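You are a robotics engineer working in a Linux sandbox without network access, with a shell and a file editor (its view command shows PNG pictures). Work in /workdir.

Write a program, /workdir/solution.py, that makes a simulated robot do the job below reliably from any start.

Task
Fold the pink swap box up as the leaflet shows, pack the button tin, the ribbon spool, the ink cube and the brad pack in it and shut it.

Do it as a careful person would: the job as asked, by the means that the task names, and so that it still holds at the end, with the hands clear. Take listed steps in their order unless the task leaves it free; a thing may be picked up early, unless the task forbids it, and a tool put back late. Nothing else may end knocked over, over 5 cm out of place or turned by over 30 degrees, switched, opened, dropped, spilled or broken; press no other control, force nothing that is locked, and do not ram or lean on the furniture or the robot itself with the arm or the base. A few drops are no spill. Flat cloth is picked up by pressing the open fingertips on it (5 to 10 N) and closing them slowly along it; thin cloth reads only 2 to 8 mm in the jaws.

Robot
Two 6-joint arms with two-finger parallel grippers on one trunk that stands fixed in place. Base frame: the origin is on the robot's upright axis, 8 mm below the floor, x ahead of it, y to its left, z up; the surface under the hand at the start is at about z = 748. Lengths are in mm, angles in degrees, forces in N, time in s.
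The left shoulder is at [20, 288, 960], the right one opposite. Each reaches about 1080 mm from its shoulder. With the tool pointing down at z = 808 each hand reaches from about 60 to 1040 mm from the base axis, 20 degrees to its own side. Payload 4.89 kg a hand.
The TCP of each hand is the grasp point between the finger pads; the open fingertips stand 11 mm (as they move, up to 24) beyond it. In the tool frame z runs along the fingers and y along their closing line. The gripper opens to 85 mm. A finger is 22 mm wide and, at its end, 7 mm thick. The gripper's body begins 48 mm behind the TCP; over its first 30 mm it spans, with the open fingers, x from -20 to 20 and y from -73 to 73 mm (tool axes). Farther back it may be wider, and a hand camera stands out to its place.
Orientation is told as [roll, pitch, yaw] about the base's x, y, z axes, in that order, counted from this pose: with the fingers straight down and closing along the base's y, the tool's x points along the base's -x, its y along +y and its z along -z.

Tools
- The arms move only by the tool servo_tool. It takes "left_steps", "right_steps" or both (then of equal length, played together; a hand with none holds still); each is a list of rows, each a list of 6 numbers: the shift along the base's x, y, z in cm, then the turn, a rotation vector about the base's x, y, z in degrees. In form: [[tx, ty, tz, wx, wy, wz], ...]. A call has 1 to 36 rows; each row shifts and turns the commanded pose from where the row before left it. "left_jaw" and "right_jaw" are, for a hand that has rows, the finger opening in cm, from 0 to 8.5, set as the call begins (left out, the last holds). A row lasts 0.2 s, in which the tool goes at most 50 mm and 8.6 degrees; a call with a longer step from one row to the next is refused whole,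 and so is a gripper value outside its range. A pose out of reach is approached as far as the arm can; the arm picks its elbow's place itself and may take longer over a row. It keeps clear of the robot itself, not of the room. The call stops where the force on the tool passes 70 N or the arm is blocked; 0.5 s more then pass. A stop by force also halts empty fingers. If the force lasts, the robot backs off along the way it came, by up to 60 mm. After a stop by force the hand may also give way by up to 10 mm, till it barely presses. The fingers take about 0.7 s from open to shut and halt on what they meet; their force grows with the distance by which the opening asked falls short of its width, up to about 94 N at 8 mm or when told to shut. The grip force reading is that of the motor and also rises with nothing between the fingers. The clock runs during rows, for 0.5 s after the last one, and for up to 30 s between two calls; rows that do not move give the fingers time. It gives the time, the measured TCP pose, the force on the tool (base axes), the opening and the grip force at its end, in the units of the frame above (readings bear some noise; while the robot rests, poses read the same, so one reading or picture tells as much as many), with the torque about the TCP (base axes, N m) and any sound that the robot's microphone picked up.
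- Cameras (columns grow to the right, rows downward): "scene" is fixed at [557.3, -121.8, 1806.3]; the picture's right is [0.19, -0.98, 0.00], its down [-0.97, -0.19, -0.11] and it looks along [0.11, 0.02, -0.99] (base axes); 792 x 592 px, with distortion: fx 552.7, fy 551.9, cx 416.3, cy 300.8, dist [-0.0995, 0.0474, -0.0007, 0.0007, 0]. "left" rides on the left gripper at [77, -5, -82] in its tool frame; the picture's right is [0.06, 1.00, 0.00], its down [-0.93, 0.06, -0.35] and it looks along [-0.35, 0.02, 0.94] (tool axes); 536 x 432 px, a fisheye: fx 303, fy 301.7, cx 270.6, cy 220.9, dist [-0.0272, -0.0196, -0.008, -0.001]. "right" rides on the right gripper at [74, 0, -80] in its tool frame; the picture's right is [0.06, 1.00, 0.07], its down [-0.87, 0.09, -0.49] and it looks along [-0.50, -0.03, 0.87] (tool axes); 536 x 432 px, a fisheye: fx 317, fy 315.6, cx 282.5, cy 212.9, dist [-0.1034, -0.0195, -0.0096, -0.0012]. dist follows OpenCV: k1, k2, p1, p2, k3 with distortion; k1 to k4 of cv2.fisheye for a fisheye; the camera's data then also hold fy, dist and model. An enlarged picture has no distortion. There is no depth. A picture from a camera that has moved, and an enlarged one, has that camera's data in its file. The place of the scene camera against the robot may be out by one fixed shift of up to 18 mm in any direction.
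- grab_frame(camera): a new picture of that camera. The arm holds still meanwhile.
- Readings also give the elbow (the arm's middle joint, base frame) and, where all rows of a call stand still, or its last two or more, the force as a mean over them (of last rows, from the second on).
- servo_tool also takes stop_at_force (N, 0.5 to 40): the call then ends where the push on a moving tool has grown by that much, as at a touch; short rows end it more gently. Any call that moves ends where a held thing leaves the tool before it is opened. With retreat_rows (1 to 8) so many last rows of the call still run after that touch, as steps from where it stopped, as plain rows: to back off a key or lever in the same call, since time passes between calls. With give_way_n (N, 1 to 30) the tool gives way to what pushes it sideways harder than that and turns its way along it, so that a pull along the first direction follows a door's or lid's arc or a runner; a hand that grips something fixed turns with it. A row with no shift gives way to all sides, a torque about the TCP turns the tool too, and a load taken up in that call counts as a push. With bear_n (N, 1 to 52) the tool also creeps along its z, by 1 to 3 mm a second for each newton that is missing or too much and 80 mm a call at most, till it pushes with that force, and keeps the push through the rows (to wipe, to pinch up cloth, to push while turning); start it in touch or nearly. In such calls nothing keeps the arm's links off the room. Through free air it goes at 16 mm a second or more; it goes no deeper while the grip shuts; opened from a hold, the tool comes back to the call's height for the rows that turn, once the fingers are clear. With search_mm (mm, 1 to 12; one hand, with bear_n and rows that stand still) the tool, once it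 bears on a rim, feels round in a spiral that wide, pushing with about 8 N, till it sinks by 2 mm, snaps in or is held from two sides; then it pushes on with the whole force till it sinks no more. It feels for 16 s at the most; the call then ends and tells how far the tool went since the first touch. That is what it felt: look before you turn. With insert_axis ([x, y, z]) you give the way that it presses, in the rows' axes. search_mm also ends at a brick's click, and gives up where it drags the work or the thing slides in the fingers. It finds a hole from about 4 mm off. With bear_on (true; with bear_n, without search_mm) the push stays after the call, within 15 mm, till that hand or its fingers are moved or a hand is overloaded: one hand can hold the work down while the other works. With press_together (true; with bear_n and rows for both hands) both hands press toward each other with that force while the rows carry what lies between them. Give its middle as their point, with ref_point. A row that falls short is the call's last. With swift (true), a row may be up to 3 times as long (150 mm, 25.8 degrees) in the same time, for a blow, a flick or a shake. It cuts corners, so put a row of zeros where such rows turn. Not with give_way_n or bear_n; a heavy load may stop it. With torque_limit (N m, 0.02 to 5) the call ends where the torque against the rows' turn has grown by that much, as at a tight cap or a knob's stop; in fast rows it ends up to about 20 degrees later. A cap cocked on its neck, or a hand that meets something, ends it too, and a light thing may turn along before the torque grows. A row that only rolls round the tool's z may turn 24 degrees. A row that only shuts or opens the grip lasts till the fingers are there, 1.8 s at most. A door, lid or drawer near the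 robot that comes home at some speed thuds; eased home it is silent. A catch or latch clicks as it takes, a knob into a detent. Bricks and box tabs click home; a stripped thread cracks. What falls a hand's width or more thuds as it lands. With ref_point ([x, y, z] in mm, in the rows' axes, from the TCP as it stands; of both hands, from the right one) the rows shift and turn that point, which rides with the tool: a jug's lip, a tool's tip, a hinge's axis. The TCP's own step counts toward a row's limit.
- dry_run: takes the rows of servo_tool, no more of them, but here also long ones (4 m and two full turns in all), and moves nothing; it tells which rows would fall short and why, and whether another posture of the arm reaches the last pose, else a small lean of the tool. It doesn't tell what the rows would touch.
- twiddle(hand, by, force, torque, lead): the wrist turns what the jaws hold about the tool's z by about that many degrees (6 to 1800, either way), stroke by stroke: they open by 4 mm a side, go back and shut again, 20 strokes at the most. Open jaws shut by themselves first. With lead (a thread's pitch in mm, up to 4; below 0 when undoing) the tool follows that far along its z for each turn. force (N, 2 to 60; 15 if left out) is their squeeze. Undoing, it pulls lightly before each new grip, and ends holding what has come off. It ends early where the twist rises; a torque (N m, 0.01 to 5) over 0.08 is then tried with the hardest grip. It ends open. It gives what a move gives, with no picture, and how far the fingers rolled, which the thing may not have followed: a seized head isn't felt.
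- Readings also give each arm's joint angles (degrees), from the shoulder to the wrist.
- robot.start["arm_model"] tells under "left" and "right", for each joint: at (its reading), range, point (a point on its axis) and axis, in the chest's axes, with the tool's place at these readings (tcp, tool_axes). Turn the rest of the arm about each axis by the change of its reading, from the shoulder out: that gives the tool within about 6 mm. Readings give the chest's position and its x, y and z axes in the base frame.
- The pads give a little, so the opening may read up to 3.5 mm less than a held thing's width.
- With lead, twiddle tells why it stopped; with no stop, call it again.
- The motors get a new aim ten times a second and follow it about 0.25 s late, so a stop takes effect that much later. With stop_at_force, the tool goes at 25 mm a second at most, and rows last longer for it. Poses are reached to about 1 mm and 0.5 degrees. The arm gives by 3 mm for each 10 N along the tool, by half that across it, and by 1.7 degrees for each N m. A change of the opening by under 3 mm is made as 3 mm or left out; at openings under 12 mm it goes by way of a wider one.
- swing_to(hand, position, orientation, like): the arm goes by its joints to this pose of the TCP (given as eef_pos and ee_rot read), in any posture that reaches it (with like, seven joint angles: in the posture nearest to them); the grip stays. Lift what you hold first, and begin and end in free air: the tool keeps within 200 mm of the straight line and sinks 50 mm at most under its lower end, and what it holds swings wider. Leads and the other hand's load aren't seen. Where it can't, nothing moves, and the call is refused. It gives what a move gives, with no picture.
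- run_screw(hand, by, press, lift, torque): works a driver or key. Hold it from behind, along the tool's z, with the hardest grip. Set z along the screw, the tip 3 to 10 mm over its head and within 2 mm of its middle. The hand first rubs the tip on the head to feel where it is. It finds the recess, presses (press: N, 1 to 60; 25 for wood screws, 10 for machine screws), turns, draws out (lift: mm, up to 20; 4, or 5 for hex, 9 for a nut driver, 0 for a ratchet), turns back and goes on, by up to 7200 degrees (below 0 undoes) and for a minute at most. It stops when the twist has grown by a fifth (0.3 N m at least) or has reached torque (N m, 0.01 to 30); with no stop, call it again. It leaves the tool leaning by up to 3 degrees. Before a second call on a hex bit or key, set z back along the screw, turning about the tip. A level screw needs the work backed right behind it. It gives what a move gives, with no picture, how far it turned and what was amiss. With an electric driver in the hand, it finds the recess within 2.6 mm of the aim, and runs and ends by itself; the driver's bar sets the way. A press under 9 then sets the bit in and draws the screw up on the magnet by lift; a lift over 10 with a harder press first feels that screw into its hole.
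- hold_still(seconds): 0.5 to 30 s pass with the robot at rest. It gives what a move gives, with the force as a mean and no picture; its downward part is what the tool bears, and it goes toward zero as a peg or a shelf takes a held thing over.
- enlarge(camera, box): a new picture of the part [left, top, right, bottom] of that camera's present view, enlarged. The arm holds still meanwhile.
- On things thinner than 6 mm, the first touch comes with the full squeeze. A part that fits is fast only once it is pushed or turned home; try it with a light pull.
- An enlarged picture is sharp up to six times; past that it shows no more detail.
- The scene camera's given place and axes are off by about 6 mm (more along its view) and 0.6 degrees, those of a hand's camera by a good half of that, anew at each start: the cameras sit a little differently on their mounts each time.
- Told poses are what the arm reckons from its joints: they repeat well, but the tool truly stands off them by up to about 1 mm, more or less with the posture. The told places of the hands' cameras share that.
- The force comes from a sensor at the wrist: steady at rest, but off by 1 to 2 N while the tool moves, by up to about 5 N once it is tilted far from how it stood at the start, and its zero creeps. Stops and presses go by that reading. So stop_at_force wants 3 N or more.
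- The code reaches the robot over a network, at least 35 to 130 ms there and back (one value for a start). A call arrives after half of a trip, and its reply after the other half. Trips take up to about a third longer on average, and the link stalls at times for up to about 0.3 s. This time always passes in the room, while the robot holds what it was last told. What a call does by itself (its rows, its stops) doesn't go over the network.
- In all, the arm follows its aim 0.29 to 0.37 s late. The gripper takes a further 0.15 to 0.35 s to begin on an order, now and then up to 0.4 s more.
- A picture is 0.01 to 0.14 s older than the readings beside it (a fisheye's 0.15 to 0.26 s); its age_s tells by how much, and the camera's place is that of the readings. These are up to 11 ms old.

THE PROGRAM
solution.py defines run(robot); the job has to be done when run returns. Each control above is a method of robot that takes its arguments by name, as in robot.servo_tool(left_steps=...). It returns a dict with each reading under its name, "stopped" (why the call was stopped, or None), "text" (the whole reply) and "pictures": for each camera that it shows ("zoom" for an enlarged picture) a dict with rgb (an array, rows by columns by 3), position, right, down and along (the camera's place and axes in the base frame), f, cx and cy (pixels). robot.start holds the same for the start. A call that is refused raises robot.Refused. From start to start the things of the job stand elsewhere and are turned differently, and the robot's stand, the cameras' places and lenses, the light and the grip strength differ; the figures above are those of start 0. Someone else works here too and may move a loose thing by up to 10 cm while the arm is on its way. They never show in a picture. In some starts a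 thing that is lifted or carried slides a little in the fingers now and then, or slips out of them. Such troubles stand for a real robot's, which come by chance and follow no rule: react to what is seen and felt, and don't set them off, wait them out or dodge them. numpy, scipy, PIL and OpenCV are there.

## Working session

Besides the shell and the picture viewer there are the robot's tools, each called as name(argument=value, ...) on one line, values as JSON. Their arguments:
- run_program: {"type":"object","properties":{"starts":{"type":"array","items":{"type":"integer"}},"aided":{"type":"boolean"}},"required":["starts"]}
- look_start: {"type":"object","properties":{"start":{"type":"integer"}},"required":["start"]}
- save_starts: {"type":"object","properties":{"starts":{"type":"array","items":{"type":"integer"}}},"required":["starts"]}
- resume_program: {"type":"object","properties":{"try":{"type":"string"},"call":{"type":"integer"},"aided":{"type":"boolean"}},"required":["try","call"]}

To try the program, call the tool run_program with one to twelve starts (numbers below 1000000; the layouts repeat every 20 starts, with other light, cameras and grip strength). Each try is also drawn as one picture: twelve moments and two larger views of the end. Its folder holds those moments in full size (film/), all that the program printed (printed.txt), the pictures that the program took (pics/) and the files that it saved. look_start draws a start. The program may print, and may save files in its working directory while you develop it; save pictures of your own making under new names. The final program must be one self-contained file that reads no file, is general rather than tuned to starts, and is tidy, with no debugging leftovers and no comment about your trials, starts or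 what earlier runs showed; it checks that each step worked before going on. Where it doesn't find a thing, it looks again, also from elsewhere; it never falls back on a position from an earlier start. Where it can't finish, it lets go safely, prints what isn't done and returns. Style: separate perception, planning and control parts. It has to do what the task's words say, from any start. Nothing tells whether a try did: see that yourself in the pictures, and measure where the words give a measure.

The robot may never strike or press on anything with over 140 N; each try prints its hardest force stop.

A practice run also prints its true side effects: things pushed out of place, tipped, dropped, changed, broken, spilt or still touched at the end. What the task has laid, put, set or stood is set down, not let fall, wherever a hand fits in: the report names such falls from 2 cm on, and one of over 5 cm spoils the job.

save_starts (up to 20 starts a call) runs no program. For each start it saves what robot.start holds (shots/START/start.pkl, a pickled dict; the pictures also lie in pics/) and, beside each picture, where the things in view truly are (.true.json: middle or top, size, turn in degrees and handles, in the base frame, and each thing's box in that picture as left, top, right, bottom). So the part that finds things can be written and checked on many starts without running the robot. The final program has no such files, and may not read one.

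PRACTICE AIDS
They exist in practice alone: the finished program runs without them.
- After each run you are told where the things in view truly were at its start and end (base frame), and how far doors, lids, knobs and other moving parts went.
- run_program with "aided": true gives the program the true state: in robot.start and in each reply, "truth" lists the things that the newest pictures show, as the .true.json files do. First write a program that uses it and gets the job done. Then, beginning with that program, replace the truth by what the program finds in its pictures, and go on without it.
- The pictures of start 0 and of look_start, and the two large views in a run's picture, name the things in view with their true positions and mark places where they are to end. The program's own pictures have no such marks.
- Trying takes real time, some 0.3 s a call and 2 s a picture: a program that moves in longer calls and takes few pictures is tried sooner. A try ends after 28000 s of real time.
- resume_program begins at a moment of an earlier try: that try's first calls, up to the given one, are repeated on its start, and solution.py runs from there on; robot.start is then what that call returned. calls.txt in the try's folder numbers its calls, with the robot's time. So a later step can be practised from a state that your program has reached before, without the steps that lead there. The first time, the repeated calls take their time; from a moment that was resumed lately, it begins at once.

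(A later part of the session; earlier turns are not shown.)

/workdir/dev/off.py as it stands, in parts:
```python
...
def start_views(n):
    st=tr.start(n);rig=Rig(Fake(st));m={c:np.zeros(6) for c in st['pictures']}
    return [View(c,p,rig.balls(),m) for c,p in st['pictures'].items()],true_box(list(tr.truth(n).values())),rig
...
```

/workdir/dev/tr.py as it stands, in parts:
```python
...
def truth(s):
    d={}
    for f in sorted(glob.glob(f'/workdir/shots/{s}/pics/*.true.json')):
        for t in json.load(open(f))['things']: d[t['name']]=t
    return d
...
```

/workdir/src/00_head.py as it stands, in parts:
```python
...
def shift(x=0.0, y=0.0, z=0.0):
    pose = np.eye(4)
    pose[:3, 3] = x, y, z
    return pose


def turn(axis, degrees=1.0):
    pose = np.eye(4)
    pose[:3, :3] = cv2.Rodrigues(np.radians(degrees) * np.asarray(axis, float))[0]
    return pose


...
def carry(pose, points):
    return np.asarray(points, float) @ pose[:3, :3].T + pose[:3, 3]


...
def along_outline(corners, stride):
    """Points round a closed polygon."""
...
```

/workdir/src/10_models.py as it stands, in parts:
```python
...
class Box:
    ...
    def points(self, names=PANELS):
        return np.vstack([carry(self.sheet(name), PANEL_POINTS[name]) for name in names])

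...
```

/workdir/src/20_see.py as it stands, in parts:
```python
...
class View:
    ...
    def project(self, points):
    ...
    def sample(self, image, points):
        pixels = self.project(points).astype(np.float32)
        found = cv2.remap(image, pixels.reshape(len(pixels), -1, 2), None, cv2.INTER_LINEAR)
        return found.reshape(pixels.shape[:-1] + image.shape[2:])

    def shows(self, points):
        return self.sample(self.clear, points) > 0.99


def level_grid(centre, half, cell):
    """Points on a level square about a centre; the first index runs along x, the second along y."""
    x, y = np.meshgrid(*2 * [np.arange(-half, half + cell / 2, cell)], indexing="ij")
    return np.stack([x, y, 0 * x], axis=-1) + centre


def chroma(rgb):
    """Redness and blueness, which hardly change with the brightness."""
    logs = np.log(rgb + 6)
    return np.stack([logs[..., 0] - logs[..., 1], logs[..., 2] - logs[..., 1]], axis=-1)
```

```bash
cd /workdir && cat mk.sh dev/aid.py dev/exp.py dev/main1.py dev/off.py last.sh p.sh
```

```text
#!/bin/bash
cd /workdir; cat src/00* src/10* src/30* src/40* src/50* dev/aid.py dev/exp.py - > solution.py; python3 -m py_compile solution.py
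import time,pickle
np.set_printoptions(precision=1,suppress=True,linewidth=200)
TN={'lid flap':'flap','left lid wing':'left wing','right lid wing':'right wing'}
SHORT={n:''.join(w[0] for w in n.split()) for n in PANELS}
PIV={'back wall':(0,81.5),'front wall':(0,-81.5),'left side':(-91.5,0),'right side':(91.5,0)}
def true_box(tr,z0=None,prev=None):
    A=[];B=[];folds={};y0=None
    for x in tr:
        n=x['name'][14:]
        if x['name']=='pink swap box':A.append((0,0));B.append(x['centre'][:2]);zz=x['foot_top_z'][0];y0=x['yaw'];tl=x['tilt']
        elif n in PIV:A.append(PIV[n]);B.append(x['pivot'][:2])
        if 'moves' in x: folds[TN.get(n,n)]=x['now']
    if y0 is None:
        b=prev.folded(folds);b.seen=folds;b.tilt=-1;return b
    A=np.array(A,float)@[1,1j];B=np.array(B,float)@[1,1j]
    a=np.angle(np.sum((B-B.mean())*np.conj(A-A.mean()))+3300*np.exp(1j*np.radians(y0)));c=B.mean()-A.mean()*np.exp(1j*a)
    b=Box(c.real,c.imag,zz if z0 is None else z0,np.degrees(a))
    if prev: b.folds.update(prev.folds)
    b.folds.update(folds);b.seen=folds;b.tilt=tl
    return b
def show(b,keys=None):
    return '%s t%g '%(b.place,getattr(b,'tilt',0))+' '.join('%s=%.0f'%(SHORT[n],v) for n,v in b.folds.items() if n in getattr(b,'seen',b.folds) and (keys is None or SHORT[n] in keys.split()))
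def zoom(robot,P,half,name):
    c=robot.start.setdefault('pictures',{}).get('scene')
    if c is None: c=robot.start['pictures']['scene']=robot.grab_frame(camera='scene')['pictures']['scene']
    d=np.array(P)-c['position'];z=d@c['along'];u=c['f']*(d@c['right'])/z+c['cx'];v=c['f']*(d@c['down'])/z+c['cy'];k=half*c['f']/z
    r=robot.enlarge(camera='scene',box=[int(max(0,u-k*4/3)),int(max(0,v-k)),int(min(792,u+k*4/3)),int(min(592,v+k))])
    cv2.imwrite(name+'.jpg',r['pictures']['zoom']['rgb'][...,::-1]);return r
def snap(robot,cam,name):
    r=robot.grab_frame(camera=cam);cv2.imwrite(name+'.jpg',r['pictures'][cam]['rgb'][...,::-1]);return r
def patch_start(robot):
    rg=[[-170,170],[-95,112],[0,0],[2,164],[-66,273],[-170,170],[-175,175]]
    robot.start.setdefault('arm_model',{'left':{'point':[[60,420,0]],'range':rg},'right':{'point':[[60,-420,0]],'range':rg}})
class Exp:
    def __init__(s,robot):
        s.robot=robot;patch_start(robot);s.rig=Rig(robot)
        s.plan=Planner(s.rig.arms);s.box=true_box(robot.start['truth'],747.7);s.n=0;s.keys='bw l f lw rw'
        s.box.folds.update({n:v for n,v in {'left side':91,'right side':90,'front wall':89.5,'wall top':81,'inner wall':98,**dict.fromkeys(EARS,88)}.items() if n not in s.box.seen})
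    def rep(s,t,h):
        b=true_box(s.rig.now['truth'],747.7,s.box);print(t,b.pose[:3,:3].T@s.rig.force(h),s.rig.gap(h),show(b,s.keys),'t=%.0f'%s.rig.now['t'],s.rig.heard);s.rig.heard=''
    def look(s,hands=HANDS):
        s.rig.travel({h:s.plan.home(h,s.box.place) for h in hands},{h:OPEN for h in hands})
        for h in hands:
            s.n+=1;s.box=true_box(snap(s.robot,h,'f%02d'%s.n)['truth'],747.7,s.box)
        s.n+=1;s.box=true_box(zoom(s.robot,s.box.place[:3]+[0,0,80],260,'f%02d'%s.n)['truth'],747.7,s.box);s.box.seen=s.box.folds;print('LOOK',show(s.box))
    def legs(s,h,route,names=None):
        for n,leg in route.items():
            if names and n not in names: continue
            s.rig.move({h:leg.poses},{h:leg.gap},leg.stride,leg.swing)
            if leg.dwell: s.rig.wait(leg.dwell)
            s.rep(n,h)
    def begin(s,st,press=14,worker=True):
        h,o=st.worker,OTHER[st.worker];first=next(iter(st.route.values()))
        print('STAGE',h,'%.0f'%st.score,carry(inverse(s.box.pose)@st.hold,(0,0,23.7)),(inverse(s.box.pose)@st.hold)[:3,2])
        s.rig.travel({o:above(st.hold,HOVER),**({h:first.poses[0]} if worker else {})},{o:0,**({h:first.gap} if worker else {})})
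        s.rig.move({o:[above(st.hold,8),above(st.hold,3),above(st.hold,-2),above(st.hold,-press/2),above(st.hold,-press)]});s.rep('hold',o)
    def end(s,st):
        s.rig.move({OTHER[st.worker]:[above(st.hold,5),above(st.hold,HOVER)]})
    def spin(s,h,rate):
        yaw=s.plan.spin(s.box,h,s.rig.aims[h],rate);print('SPIN',yaw)
        s.legs(h,{'spin':spin_leg(s.box,s.rig.aims[h],yaw)});s.box=s.box.moved(yaw=yaw)
def run(robot):
    t=time.time()
    try: main(Exp(robot))
    except Blocked as e: print('BLOCKED',e)
    print(time.time()-t,' '*3000)
def main(e):
    rig,plan=e.rig,e.plan
    e.box.folds.update({'back wall':33,'lid':2})
    def sh(b): return plan.pair(b,either_way(shut_routes(b)),wall_holds(b),np.zeros((0,3)))
    st=sh(e.box);e.begin(st,5);e.keys+=' ls rs lbe rbe';h=st.worker;o=OTHER[h]
    e.legs(h,st.route,['near','swing'])
    t=tuck_route(e.box,st.hold);e.legs(o,t,['near','bend']);print(show(true_box(snap(e.robot,h,'g0')['truth'],747.7,e.box)));snap(e.robot,o,'g1')
    for k in (slice(0,5),slice(5,9)):
        rig.play({h:st.route['enter'].poses[k],o:t['enter'].poses[k]});e.rep('enter',h);e.rep('enter',o)
    e.legs(o,t,['away']);snap(e.robot,o,'g2');e.legs(h,st.route,['down']);
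    if rig.force(h)[2]>15: return
    e.legs(o,t,['press']);e.legs(h,st.route,['leave']);e.legs(o,t,['leave']);e.look();rig.wait(20);e.rep('later',h)
import sys,glob,os;sys.path.insert(0,'/workdir/dev')
for f in sorted(glob.glob('/workdir/src/*.py'))+['/workdir/dev/aid.py']: exec(compile(open(f).read(),f,'exec'))
import tr
class Fake:
    def __init__(s,st): s.start=st
def start_views(n):
    st=tr.start(n);rig=Rig(Fake(st));m={c:np.zeros(6) for c in st['pictures']}
    return [View(c,p,rig.balls(),m) for c,p in st['pictures'].items()],true_box(list(tr.truth(n).values())),rig
def tile(ims,cols,name='/workdir/dev/m.png'):
    ims=[np.clip(i,0,255).astype('uint8') for i in ims];ims=[np.dstack([i]*3) if i.ndim==2 else i for i in ims];ims+=[0*ims[0]]*(-len(ims)%cols)
    cv2.imwrite(name,np.vstack([np.hstack(ims[i:i+cols]) for i in range(0,len(ims),cols)])[...,::-1])
#!/bin/bash
ls -d /workdir/runs/* | sort -V | tail -${1:-1} | head -1
#!/bin/bash
d=$(/workdir/last.sh $1); echo $d; grep -v '^ *$' $d/printed.txt | cut -c1-600
```

View /workdir/start0/pics/000_scene.png

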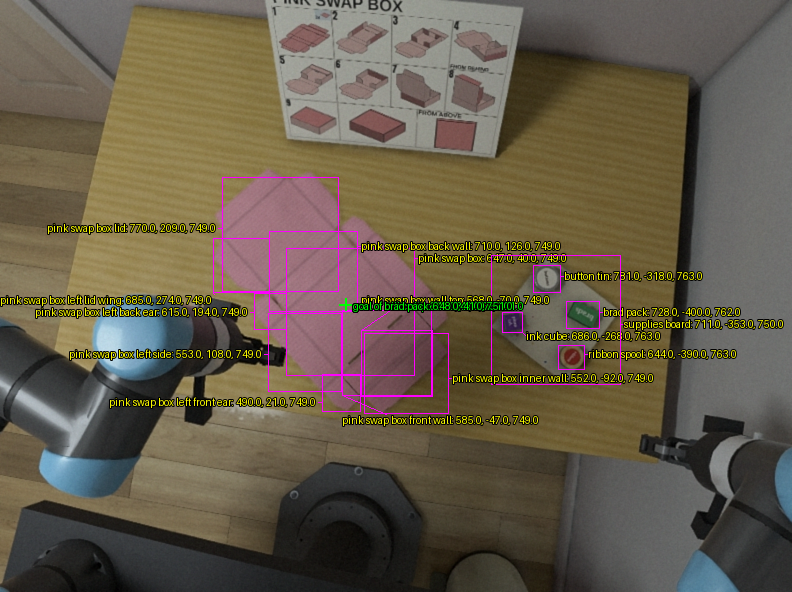

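View /workdir/dev/layouts.png

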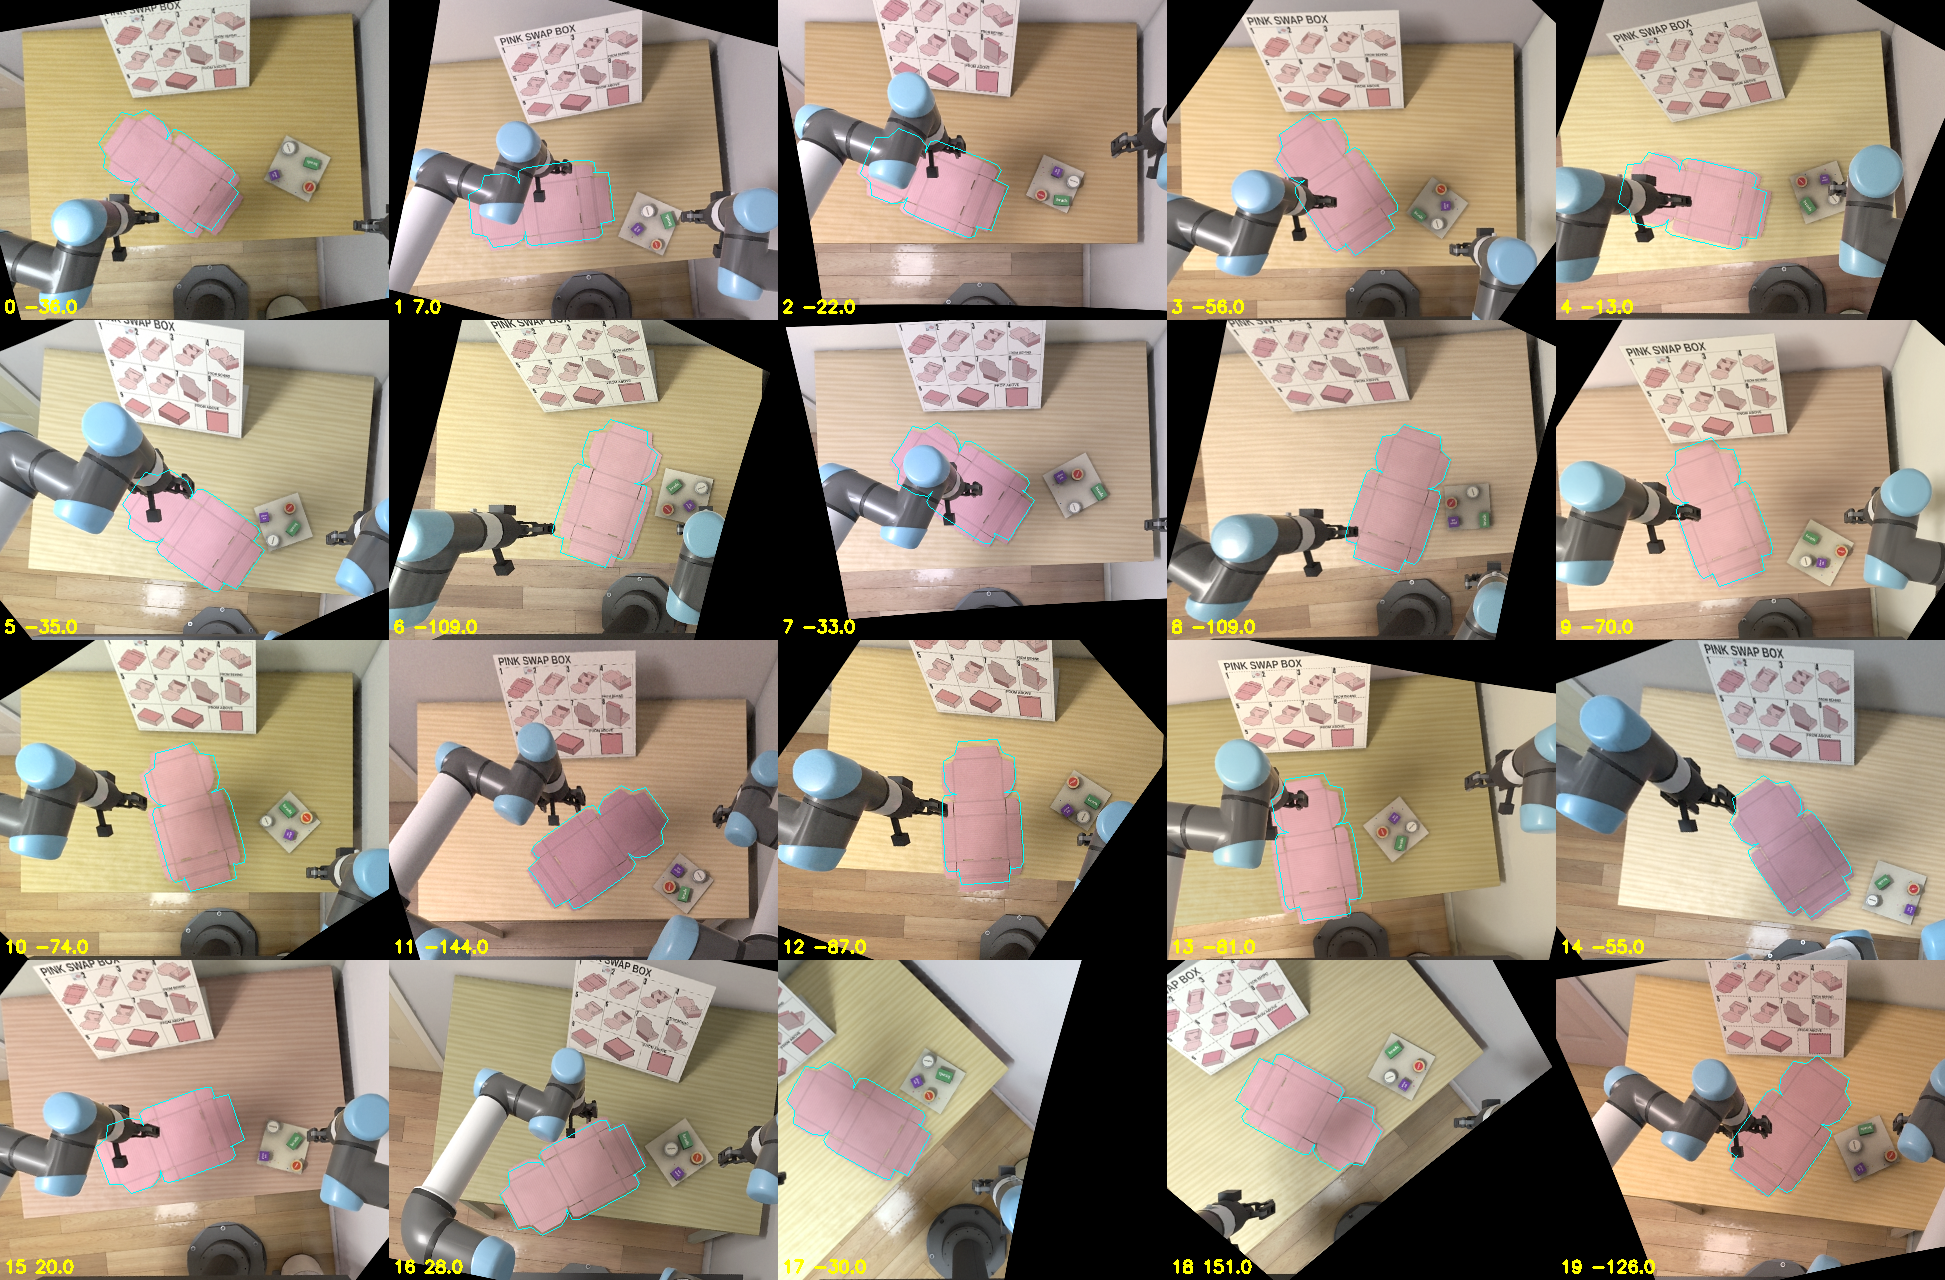

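View /workdir/dev/leaf.png

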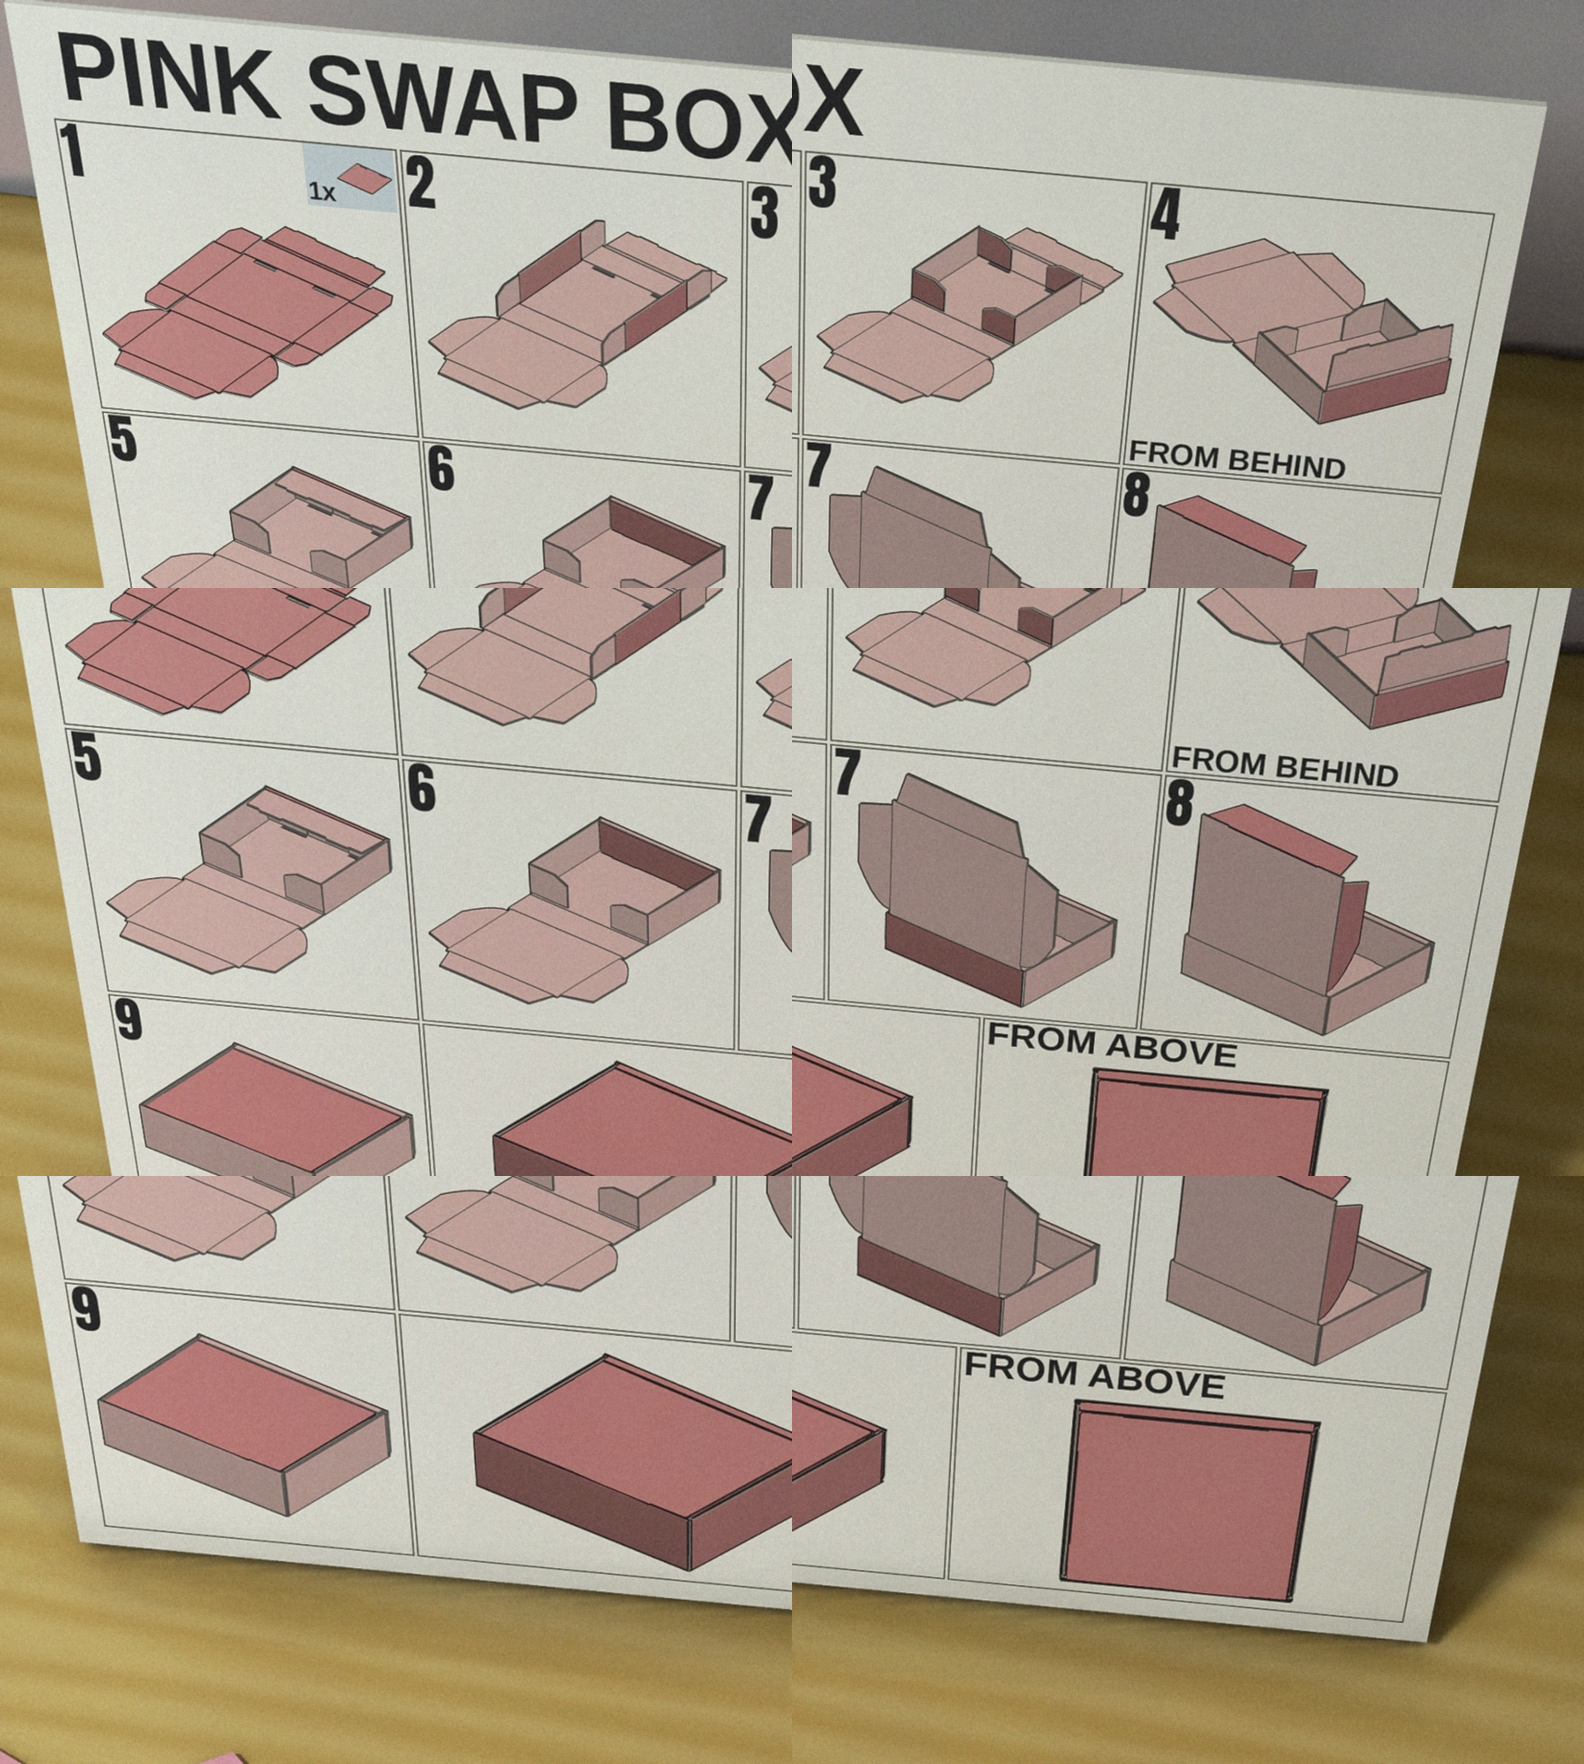

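```bash
cd /workdir && cat dev/tr.py dev/mock.py; ls shots/0 pics | head -30; cat shots/0/*scene*.true.json | head -c 3000; ls runs
```

```text
import json,glob,pickle,numpy as np
def truth(s):
    d={}
    for f in sorted(glob.glob(f'/workdir/shots/{s}/pics/*.true.json')):
        for t in json.load(open(f))['things']: d[t['name']]=t
    return d
def start(s): return pickle.load(open(f'/workdir/shots/{s}/start.pkl','rb'))
ALL=list(range(23))+[33,38,57,111,1013,2018,5006]
ITEMS=['button tin','ribbon spool','ink cube','brad pack']
if __name__=='__main__':
  for s in sorted(ALL,key=lambda s:s%20):
    d=truth(s);b=d.get('pink swap box');c=np.array(b['centre'][:2]);st=start(s)
    it=np.array([d[n]['centre'][:2] for n in ITEMS if n in d]);bd=d.get('supplies board',{'centre':[0,0],'yaw':0})
    print(s,c.astype(int),int(b['yaw']),'z',int(b['foot_top_z'][0]),'dL,dR',int(np.hypot(*(c-[60,420]))),int(np.hypot(*(c-[60,-420]))),'items L',int(np.hypot(*(it-[60,420]).T).max()),'R',int(np.hypot(*(it-[60,-420]).T).min()),int(np.hypot(*(it-[60,-420]).T).max()),'board',[int(v) for v in bd['centre'][:2]],int(bd['yaw']),'cam',np.array(st['pictures']['scene']['position']).astype(int))
import sys;sys.path[:0]=['/workdir','/workdir/dev']
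import numpy as np
from scipy.spatial.transform import Rotation
import tr
class Mock:
    class Refused(Exception): pass
    def __init__(s,S,n):
        s.S=S;s.start=tr.start(n);s.start['truth']=list(tr.truth(n).values());s.r=dict(s.start,text='',stopped=None);s.rig=S.Rig(s);s.worst=99;s.calls=0
    def servo_tool(s,swift=False,**a):
        S=s.S;k=3 if swift else 1;P={h:[s.rig.aims[h]] for h in S.HANDS};s.calls+=1
        for h in S.HANDS:
            rows=a.get(h+'_steps')
            if not rows: continue
            assert len(rows)<=36;n=len(rows);P[h]=[]
            for r in rows:
                assert np.linalg.norm(r[:3])<=5*k and np.linalg.norm(r[3:])<=8.6*k,r
                p=S.turn(r[3:])@s.rig.aims[h];p[:3,3]=s.rig.aims[h][:3,3]+np.array(r[:3])*10;s.rig.aims[h]=p;P[h].append(p)
            e=s.rig.arms[h].ease(P[h])
            if e<-3: print('   !!ease',h,e)
            s.r[h+'_eef_pos']=p[:3,3];s.r[h+'_ee_rot']=Rotation.from_matrix((p@S.DOWN)[:3,:3]).as_euler('xyz',degrees=True)
            if h+'_jaw' in a: assert 0<=a[h+'_jaw']<=8.5;s.r[h+'_opening']=a[h+'_jaw']*10
        (c,r),(d,q)=[s.rig.arms[h].balls(P[h],s.r[h+'_opening']) for h in S.HANDS]
        g=(np.linalg.norm(c[:,:,None]-d[:,None],axis=-1)-r[:,None]-q).min()
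        if g<5: print('   !!gap %.0f'%g)
        s.r['t']+=n*.2+.6;return dict(s.r)
    def hold_still(s,seconds): s.r['t']+=seconds;return dict(s.r)
    def grab_frame(s,camera): return dict(s.r)
    def enlarge(s,camera,box): return dict(s.r,pictures={'zoom':s.start['pictures']['scene']})
if __name__=='__main__':
    import solution as S
    seq=iter([{'left side':91,'right side':90,'front wall':89.5,'wall top':81,'inner wall':98,**dict.fromkeys(S.EARS,88)},{'back wall':28,'lid':6},{'back wall':42,'lid':8,'flap':66},{'flap':100},{}])
    def look(s):
        s.rig.travel({h:s.plan.home(h,s.box.place) for h in S.HANDS});s.box=s.box.folded(next(seq));print('look',s.box.place,s.rig.now['t'])
    S.Exp.look=look;S.Exp.rep=lambda *a:0
    S.run(Mock(S,int(sys.argv[1])))
pics:

shots/0:
pics
start.pkl
002_start0
004_start0
005_start0
006_start0
007_start0
008_start0
009_start0
010_start0
010_start20
010_start7
011_start0
012_start0
013_start0
014_start0
015_start0
016_start0
017_start0
018_start0
019_start0
020_start0
021_start0
022_start0
023_start0
024_start0
025_start0
026_start0
027_start0
028_start0
029_start0cat: 'shots/0/*scene*.true.json': No such file or directory
```

```bash
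cd /workdir && df -h . | tail -1; ls runs/025_start0 runs/025_start0/pics | head -50; cat runs/025_start0/pics/*zoom*.json | head -c 900; cat dev/mont.py; python3 dev/mont.py 2 800 runs/025_start0/f01.jpg runs/025_start0/f02.jpg; python3 -c "
import sys;sys.path.insert(0,'dev');import tr
d=tr.truth(0)
for k in ['button tin','brad pack','supplies board','pink swap box','pink swap box lid']: print(d[k])
print(list(d))"
```

```text
/dev/vda        252G  1.8G   80G   3% /
runs/025_start0:
calls.txt
f01.jpg
f02.jpg
f03.jpg
f04.jpg
f05.jpg
f06.jpg
f07.jpg
f08.jpg
f09.jpg
f10.jpg
f11.jpg
f12.jpg
f13.jpg
f14.jpg
f15.jpg
film
film.png
g0.jpg
g1.jpg
g2.jpg
pics
printed.txt
solution.py

runs/025_start0/pics:
131_left.json
131_left.png
132_right.json
132_right.png
133_scene.json
133_scene.png
134_zoom.json
134_zoom.png
148_left.json
148_left.png
149_right.json
149_right.png
150_zoom.json
150_zoom.png
178_right.json
178_right.png
179_zoom.json
179_zoom.png
195_left.json
195_left.png
196_right.json
196_right.png
197_zoom.json
{"position": [557.3, -121.8, 1806.3], "right": [0.1943, -0.9809, 0.0], "down": [-0.9746, -0.193, -0.1134], "along": [0.1112, 0.022, -0.9936], "f": 1078.5, "cx": 560.5, "cy": 303.1, "age_s": 0.072}{"position": [557.3, -121.8, 1806.3], "right": [0.1943, -0.9809, 0.0], "down": [-0.9746, -0.193, -0.1134], "along": [0.1112, 0.022, -0.9936], "f": 1082.3, "cx": 561.2, "cy": 304.2, "age_s": 0.094}{"position": [557.3, -121.8, 1806.3], "right": [0.1943, -0.9809, 0.0], "down": [-0.9746, -0.193, -0.1134], "along": [0.1112, 0.022, -0.9936], "f": 1082.3, "cx": 561.2, "cy": 304.2, "age_s": 0.059}{"position": [557.3, -121.8, 1806.3], "right": [0.1943, -0.9809, 0.0], "down": [-0.9746, -0.193, -0.1134], "along": [0.1112, 0.022, -0.9936], "f": 1079.4, "cx": 552.6, "cy": 305.1, "age_s":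 0.058}{"position": [557.3, -121.8, 1806.3], "right": [0.1943, -0.9809, 0.0], "down": [-0.9746, -0.193, -0.1134], "along": import sys,glob,cv2,numpy as np,os
# usage: mont.py cols width files...
cols=int(sys.argv[1]);w=int(sys.argv[2]);fs=sys.argv[3:]
h=w*3//4;rows=(len(fs)+cols-1)//cols
M=np.zeros((rows*h,cols*w,3),'uint8')
for i,f in enumerate(fs):
    im=cv2.resize(cv2.imread(f),(w,h),interpolation=cv2.INTER_AREA)
    im=(255*np.clip(im/max(60,np.percentile(im,99.5)),0,1)**0.8).astype('uint8')
    cv2.putText(im,os.path.basename(f)[:-4],(4,16),0,0.55,(0,0,0),3);cv2.putText(im,os.path.basename(f)[:-4],(4,16),0,0.55,(255,255,255),1)
    M[i//cols*h:i//cols*h+h,i%cols*w:i%cols*w+w]=im
cv2.imwrite('/workdir/dev/m.png',M)
{'name': 'button tin', 'centre': [781.0, -318.0, 763.0], 'size': [49.0, 49.0, 20.0], 'yaw': -160.0, 'tilt': 0, 'foot_top_z': [753.0, 774.0], 'box': [533, 265, 560, 292]}
{'name': 'brad pack', 'centre': [728.0, -400.0, 762.0], 'size': [51.0, 33.0, 17.0], 'yaw': 73.0, 'tilt': 0, 'foot_top_z': [753.0, 770.0], 'box': [566, 301, 599, 328]}
{'name': 'supplies board', 'centre': [711.0, -353.0, 750.0], 'size': [179.0, 179.0, 6.0], 'yaw': 154.0, 'tilt': 0, 'foot_top_z': [748.0, 753.0], 'box': [491, 255, 620, 384]}
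{'name': 'pink swap box', 'centre': [647.0, 40.0, 749.0], 'size': [183.0, 163.0, 3.0], 'yaw': -36.0, 'tilt': 0, 'foot_top_z': [748.0, 751.0], 'box': [286, 248, 414, 375]}
{'name': 'pink swap box lid', 'centre': [770.0, 209.0, 749.0], 'moves': 'turns', 'axis': [0.81, -0.59, 0.0], 'pivot': [725.0, 147.0, 749.0], 'now': 0.0, 'shut_open': [90.0, 0.0], 'box': [222, 177, 338, 291]}
['pink swap box', 'button tin', 'pink swap box inside', 'ribbon spool', 'ink cube', 'brad pack', 'pink swap box left side', 'pink swap box left back ear', 'pink swap box left front ear', 'pink swap box back wall', 'pink swap box front wall', 'pink swap box left lid wing', 'supplies board', 'pink swap box wall top', 'pink swap box inner wall', 'pink swap box lid']
```

```bash
cd /workdir && python3 dev/mont.py 3 620 runs/025_start0/f0[1-3].jpg runs/025_start0/f07.jpg runs/025_start0/f08.jpg runs/025_start0/f11.jpg;  cat runs/025_start0/pics/131_left.json
```

```text
{"position": [432.3, 234.6, 1102.2], "right": [0.4907, 0.8712, -0.0182], "down": [0.7146, -0.3904, 0.5805], "along": [0.4985, -0.2978, -0.8141], "f": 303.0, "cx": 270.6, "cy": 220.9, "fy": 301.7, "dist": [-0.0272, -0.0196, -0.008, -0.001], "model": "fisheye", "age_s": 0.225}
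```

View /workdir/dev/m.png

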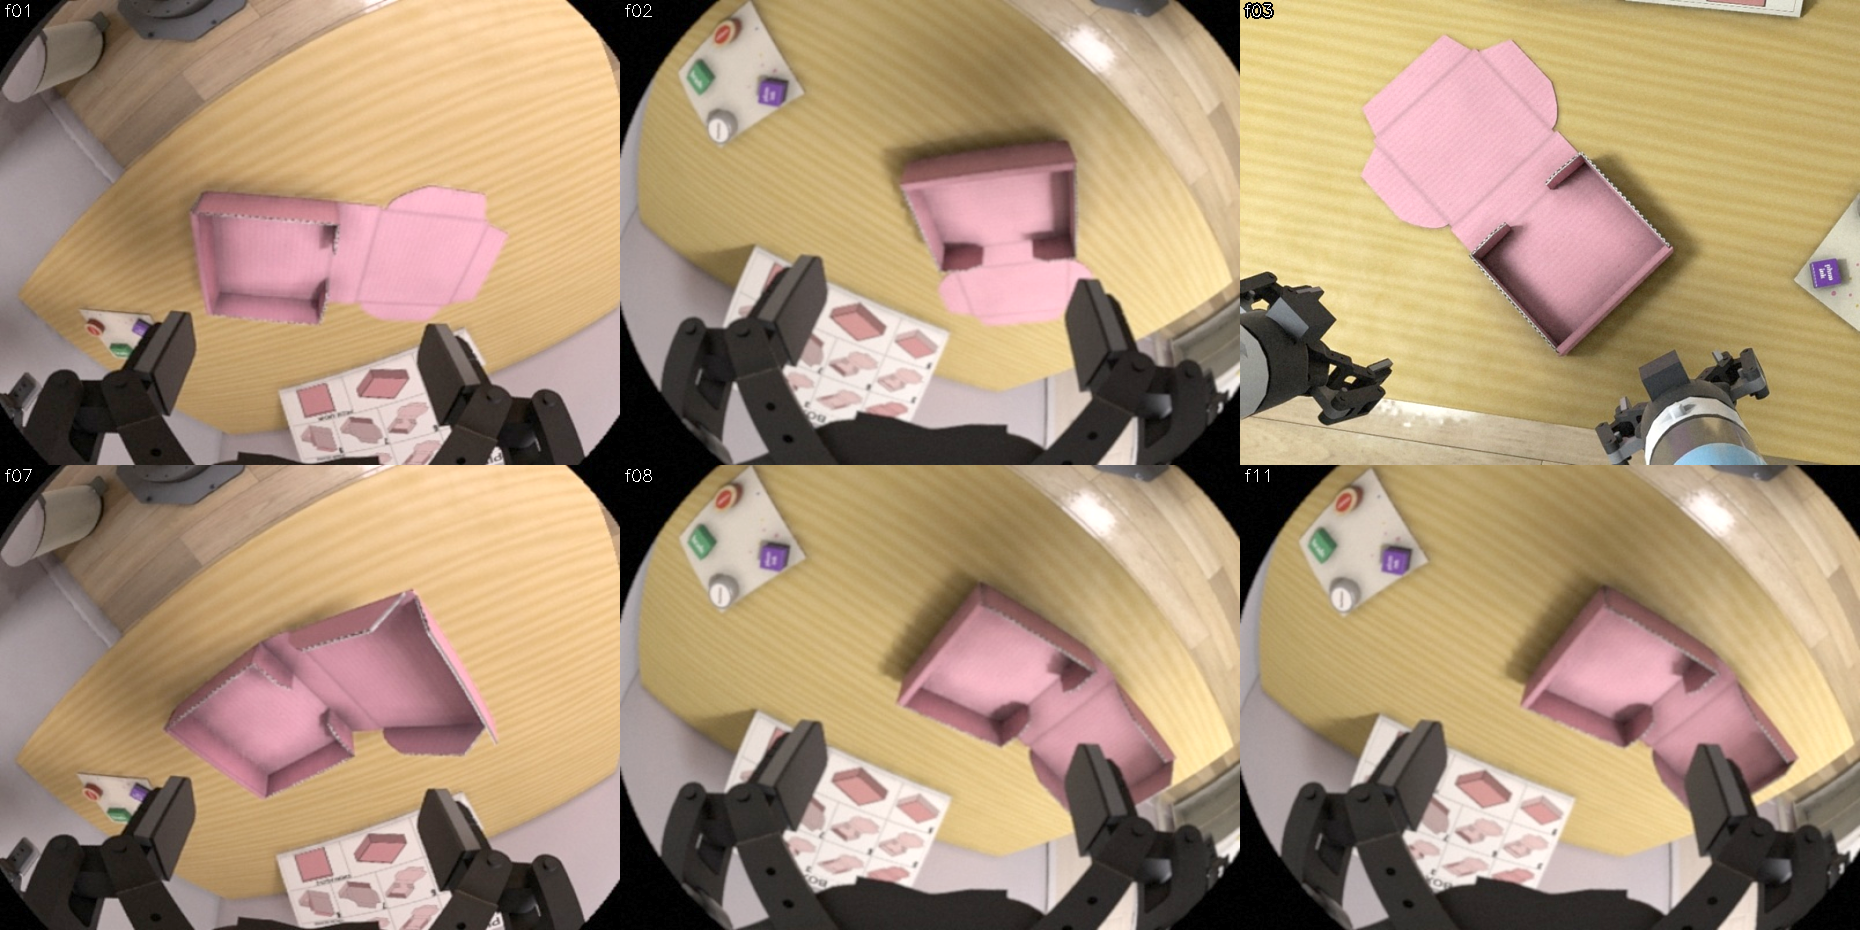

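```bash
cd /workdir && cat > /tmp/a.py <<'E'
exec(open('dev/off.py').read())
np.set_printoptions(precision=2)
R={k:[] for k in tr.ITEMS+['board','table']}
for n in tr.ALL:
    vs,b,rig=start_views(n);T=tr.truth(n);v=[v for v in vs if v.camera=='scene'][0]
    P=b.points(['base','lid']);pk=np.median(chroma(v.sample(v.rgb,P[v.shows(P)])),0)
    ring=carry(b.pose,np.column_stack([along_outline([(175,-150),(175,300),(-175,300),(-175,-150)],10),np.zeros(164)]));R['table'].append(np.median(chroma(v.sample(v.rgb,ring[v.shows(ring)])),0)-pk)
    if 'supplies board' not in T: continue
    g=level_grid(np.array(T['supplies board']['centre']),60,2).reshape(-1,3);R['board'].append(np.median(chroma(v.sample(v.rgb,g)),0)-pk)
    for k,d in zip(tr.ITEMS,[None,(1,-.3),(.3,1),(-1,-.2)]):
        if k not in T: continue
        g=level_grid(np.array(T[k]['centre'])+[0,0,10],30 if d else 8,1).reshape(-1,3)
        if v.shows(g).mean()<.9: continue
        c=chroma(v.sample(v.rgb,g))-pk
        if d: c=c[np.argsort(-c@d)[:700]]
        R[k].append(np.median(c,0))
for k,a in R.items(): a=np.array(a);print(k,len(a),a.mean(0),a.std(0),a.min(0),a.max(0))
# leaflet lean on start 0
vs,b,rig=start_views(0);v=[v for v in vs if v.camera=='scene'][0]
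from scipy.optimize import least_squares
px=np.array([(288,141),(500,158),(524,7),(267,0)])
def f(p):
    F=shift(p[0],p[1],747.7)@turn(Z,p[2])@turn(Y,p[3])
    return (v.project(carry(F,[(0,p[4],0),(0,-p[4],0),(0,-p[4],p[5]),(0,p[4],p[6])]))-px).ravel()
r=least_squares(f,[950,0,0,15,200,300,300]);print(r.x,r.fun)
E
python3 /tmp/a.py
```

```text
button tin 18 [-0.27 -0.13] [0.03 0.02] [-0.33 -0.18] [-0.21 -0.09]
ribbon spool 20 [ 0.5  -0.22] [0.09 0.1 ] [ 0.27 -0.46] [ 0.62 -0.03]
ink cube 19 [0.14 0.65] [0.05 0.1 ] [0.04 0.44] [0.25 0.87]
brad pack 18 [-0.81 -0.46] [0.08 0.04] [-1.01 -0.51] [-0.67 -0.39]
board 20 [-0.25 -0.18] [0.03 0.03] [-0.31 -0.23] [-0.2  -0.13]
table 30 [-0.16 -0.32] [0.05 0.08] [-0.26 -0.52] [-0.08 -0.19]
[967.55   8.28   6.79  34.75 213.52 291.71 276.39] [-0.75  0.95 -1.33 -1.09  1.14  0.2   0.58 -0.08]
```

```bash
cd /workdir && sed -n '/^def main/,$p' runs/025_start0/solution.py; grep -v '^ *$' runs/025_start0/printed.txt | cut -c1-170 | sed -n '1,52p'
```

```text
def main(e):
    rig,plan=e.rig,e.plan
    rig.move({h:[above(rig.aims[h],110)] for h in HANDS});e.look()
    st=plan.pair(e.box,either_way(back_routes(e.box)),base_holds(e.box),e.box.folded({'back wall':85,'lid':15}).raised_points())
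    e.begin(st);e.legs(st.worker,st.route);e.end(st);e.look()
    st=plan.pair(e.box,either_way(lid_routes(e.box)),base_holds(e.box),e.box.folded(UPRIGHT).raised_points(),['left'])
    e.begin(st);e.legs(st.worker,st.route);e.end(st);A=st.worker;B=OTHER[A]
    e.box=e.box.folded({**UPRIGHT,'flap':0})
    for w in WINGS[::-1]:
        rig.travel({B:plan.home(B,e.box.place,330)})
        rate=lambda b,p:plan.beside(b,either_way(wing_routes(b,w,163)),B,p)
        e.spin(A,lambda b,p:rate(b,p).score);st=rate(e.box,rig.aims[A]);print('WING',st.score)
        rig.travel({B:st.route['near'].poses[0]},{B:0});e.legs(B,st.route);e.box.folds[w]=95
    rig.travel({B:plan.home(B,e.box.place,330)},{B:OPEN});snap(e.robot,B,'g0');zoom(e.robot,e.box.place[:3]+[0,0,80],260,'g1')
    rate=lambda b,p:plan.pair(b,[flap_bend_route(b,p)],base_holds(b),b.raised_points(),[A])
    def sq(b): return plan.pair(b,either_way(squeeze_routes(b,'flap',172)),base_holds(b),b.raised_points())
    def sh(b): return plan.pair(b,either_way(shut_routes(b)),wall_holds(b),np.zeros((0,3)))
    rest={'back wall':42,'lid':8,'flap':66}
    e.spin(A,lambda b,p:min(rate(b,p).score,sq(b.folded(rest)).score,sh(b.folded(rest)).score))
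    st=rate(e.box,rig.aims[A]);e.begin(st,worker=False);e.legs(A,st.route);e.end(st);e.look()
    st=sq(e.box);e.begin(st);e.legs(st.worker,st.route);e.end(st);e.look()
    st=sh(e.box);e.begin(st,8);e.keys+=' ls rs lbe rbe fw iw'
    e.legs(st.worker,st.route,['near','swing'])
    for p in st.route['enter'].poses:
        e.legs(st.worker,{'in':Leg([p],0)})
        if np.linalg.norm(rig.force(st.worker))>20: break
    snap(e.robot,OTHER[st.worker],'g2')
    e.legs(st.worker,st.route,['leave']);e.end(st);e.look()
LOOK [647.   42.2 747.7 -35. ] t0 fw=90 wt=81 iw=98 bw=-0 l=0 f=0 ls=92 rs=90 lfe=90 rfe=88 lbe=87 rbe=86 lw=0 rw=0
STAGE left 39 [-0.   0.   6.4] [ 0.   0.3 -1. ]
hold [-3.6 -6.9 27.1] 0.0 [647.   42.4 747.7 -35.1] t0 bw=0 l=-0 f=0 t=216 
near [ 0.5 -0.7  0.2] 60.0 [647.   42.4 747.7 -35.1] t0 bw=0 l=-0 f=0 t=217 
land [-0.7 -1.6  3.5] 60.0 [647.   42.4 747.7 -35.1] t0 bw=0 l=-0 f=0 t=219 
slide [1.5 6.  2.3] 60.0 [647.   42.4 747.7 -35.1] t0 bw=0 l=-0 f=-0 t=221 
rub [0.7 7.3 0.6] 60.0 [647.   42.4 747.7 -35.1] t0 bw=2 l=3 f=-0 t=223 
raise [0.2 0.  0.3] 60.0 [647.4  42.4 747.7 -35.1] t0 bw=83 l=13 f=2 t=231 
leave [ 0.1 -1.   0. ] 60.0 [647.4  42.4 747.7 -35.1] t0 bw=34 l=2 f=1 t=234 
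LOOK [647.   42.4 747.7 -35.1] t0 fw=90 wt=81 iw=98 bw=34 l=2 f=1 ls=92 rs=90 lfe=90 rfe=88 lbe=88 rbe=86 lw=0 rw=0
STAGE left 26 [-42.  -36.    7.3] [-0.6 -0.  -0.8]
hold [-2.  -7.8 28.2] 0.0 [647.   42.4 747.7 -35.1] t0 bw=34 l=2 f=1 t=243 
near [-0.1 -0.9  0. ] 85.2 [647.   42.4 747.7 -35.1] t0 bw=34 l=2 f=1 lw=0 t=244 
raise [ 0.1 -0.3 -0.2] 85.2 [647.   42.4 747.7 -35.1] t0 bw=74 l=8 f=1 t=247 
narrow [-0.2 -0.2  0.2] 15.6 [647.2  42.4 747.7 -35.2] t0 bw=81 l=9 f=1 t=250 
lower [ 0.  -0.2  0.3] 15.6 [647.2  42.4 747.7 -35.2] t0 bw=81 l=9 f=1 lw=0 t=251 
pinch [-0.   1.1  2.1] 2.9 [647.4  42.4 747.7 -35.1] t0 bw=87 l=4 f=-1 lw=0 t=253 
SPIN -90
spin [ 0.8  0.3 -0.2] 2.9 [ 637.3   46.9  747.7 -125. ] t0 bw=79 l=11 f=0 lw=0 rw=0 t=260 
WING 39.12451611741355
near [0.3 0.2 1.1] 0.0 [ 637.8   46.7  747.7 -125.1] t0 bw=79 l=11 f=0 lw=0 rw=0 t=263 
bend [ 3.4 -2.   1.2] 0.0 [ 641.2   46.9  747.7 -125. ] t0 bw=79 l=11 f=0 lw=0 rw=156 t=272 
leave [-0.1  0.2  1. ] 0.0 [ 638.8   45.9  747.7 -125. ] t0 bw=79 l=11 f=0 lw=0 rw=91 t=274 
SPIN 135
spin [-0.1 -0.5  0. ] 2.9 [649.9  32.9 747.7   9.6] t0 bw=80 l=10 f=0 lw=0 rw=91 t=282 
WING 39.12947581222529
near [-0.7  1.8 -0.1] 0.0 [650.   32.7 747.7   9.8] t0 bw=80 l=10 f=0 lw=0 rw=91 t=286 
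bend [-3.2 -0.8 -1.6] 0.0 [652.8  35.  747.7  10.2] t1 bw=79 l=11 f=0 lw=157 rw=91 t=294 
leave [-0.2  1.7 -0.9] 0.0 [650.1  32.7 747.7  10.2] t0 bw=79 l=10 f=0 lw=92 rw=91 t=296 
SPIN 0
spin [ 0.1 -0.5  0.1] 2.9 [650.1  32.7 747.7  10.2] t0 bw=79 l=10 f=0 lw=92 rw=91 t=312 
STAGE left 22 [ 42.  -36.    7.3] [ 0.6 -0.  -0.8]
hold [-4.6 -1.1 22. ] 0.0 [650.   32.9 747.7  10.4] t0 bw=80 l=10 f=0 lw=92 rw=91 t=316 
loosen [-0.4 -0.2  0. ] 12.0 [650.   32.9 747.7  10.4] t0 bw=80 l=9 f=0 lw=92 rw=91 t=318 
slide [-0.3 -0.4 -0.3] 12.0 [650.2  33.  747.7  10.1] t0 bw=80 l=8 f=0 t=319 
pinch [-0.2 -0.1 -0.3] 2.9 [650.2  33.  747.7  10.1] t0 bw=81 l=8 f=0 t=321 
bend [  1.8 -16.2   0.3] 2.9 [649.9  38.1 747.7  10. ] t0 l=1 f=118 lw=92 rw=91 t=329 
back [ 1.3 -7.5 -1.2] 2.9 [650.   36.6 747.7   9.8] t0 l=2 f=68 lw=92 rw=91 t=332 
open [-0.4 -0.5  0. ] 59.5 [650.   36.6 747.7   9.8] t0 l=2 f=68 lw=92 rw=91 t=335 
leave [-0.5 -0.1 -0.4] 59.5 [650.   36.6 747.7   9.8] t0 bw=33 l=2 f=68 t=336 
LOOK [650.   35.7 747.7   9.9] t0 fw=90 wt=81 iw=98 bw=33 l=2 f=68 ls=92 rs=90 lfe=90 rfe=88 lbe=88 rbe=86 lw=92 rw=91
STAGE left 6 [42.   0.   5.2] [ 0.3 -0.  -1. ]
hold [-5.9 -3.1 22.7] 0.0 [650.   35.8 747.7  10. ] t0 bw=33 l=2 f=68 t=346 
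near [-1.7 -1.1 -0.2] 32.9 [650.   35.8 747.7  10. ] t0 bw=33 l=2 f=68 t=347 
push [-1.4  1.3  2. ] 32.9 [650.   36.  747.7  10. ] t0 bw=33 l=4 f=125 lw=92 rw=91 t=349 
squeeze 140 [-0.7  1.3  1.9] 25.2 [650.   36.  747.7  10. ] t0 bw=32 l=4 f=138 lw=92 rw=91 t=350 
squeeze 155 [-0.5  0.9  1.7] 18.5 [650.   36.  747.7  10. ] t0 bw=32 l=3 f=153 lw=92 rw=91 t=352 
squeeze 172 [ 0.7 -0.1  0.6] 7.7 [650.   36.  747.7  10. ] t0 bw=34 l=2 f=172 lw=92 rw=91 t=360 
open [-1.2 -0.8 -0.3] 61.9 [650.   36.3 747.7   9.9] t0 bw=34 l=2 f=103 lw=92 rw=91 t=362 
leave [-0.9 -1.1  0.1] 61.9 [650.   36.4 747.7   9.8] t0 bw=34 l=2 f=103 t=365 
LOOK [650.   35.7 747.7   9.9] t0 fw=90 wt=81 iw=98 bw=34 l=2 f=103 ls=91 rs=90 lfe=90 rfe=88 lbe=88 rbe=86 lw=92 rw=91
STAGE left 26 [-50.  -73.2  60.8] [-0.   0.7 -0.7]
```

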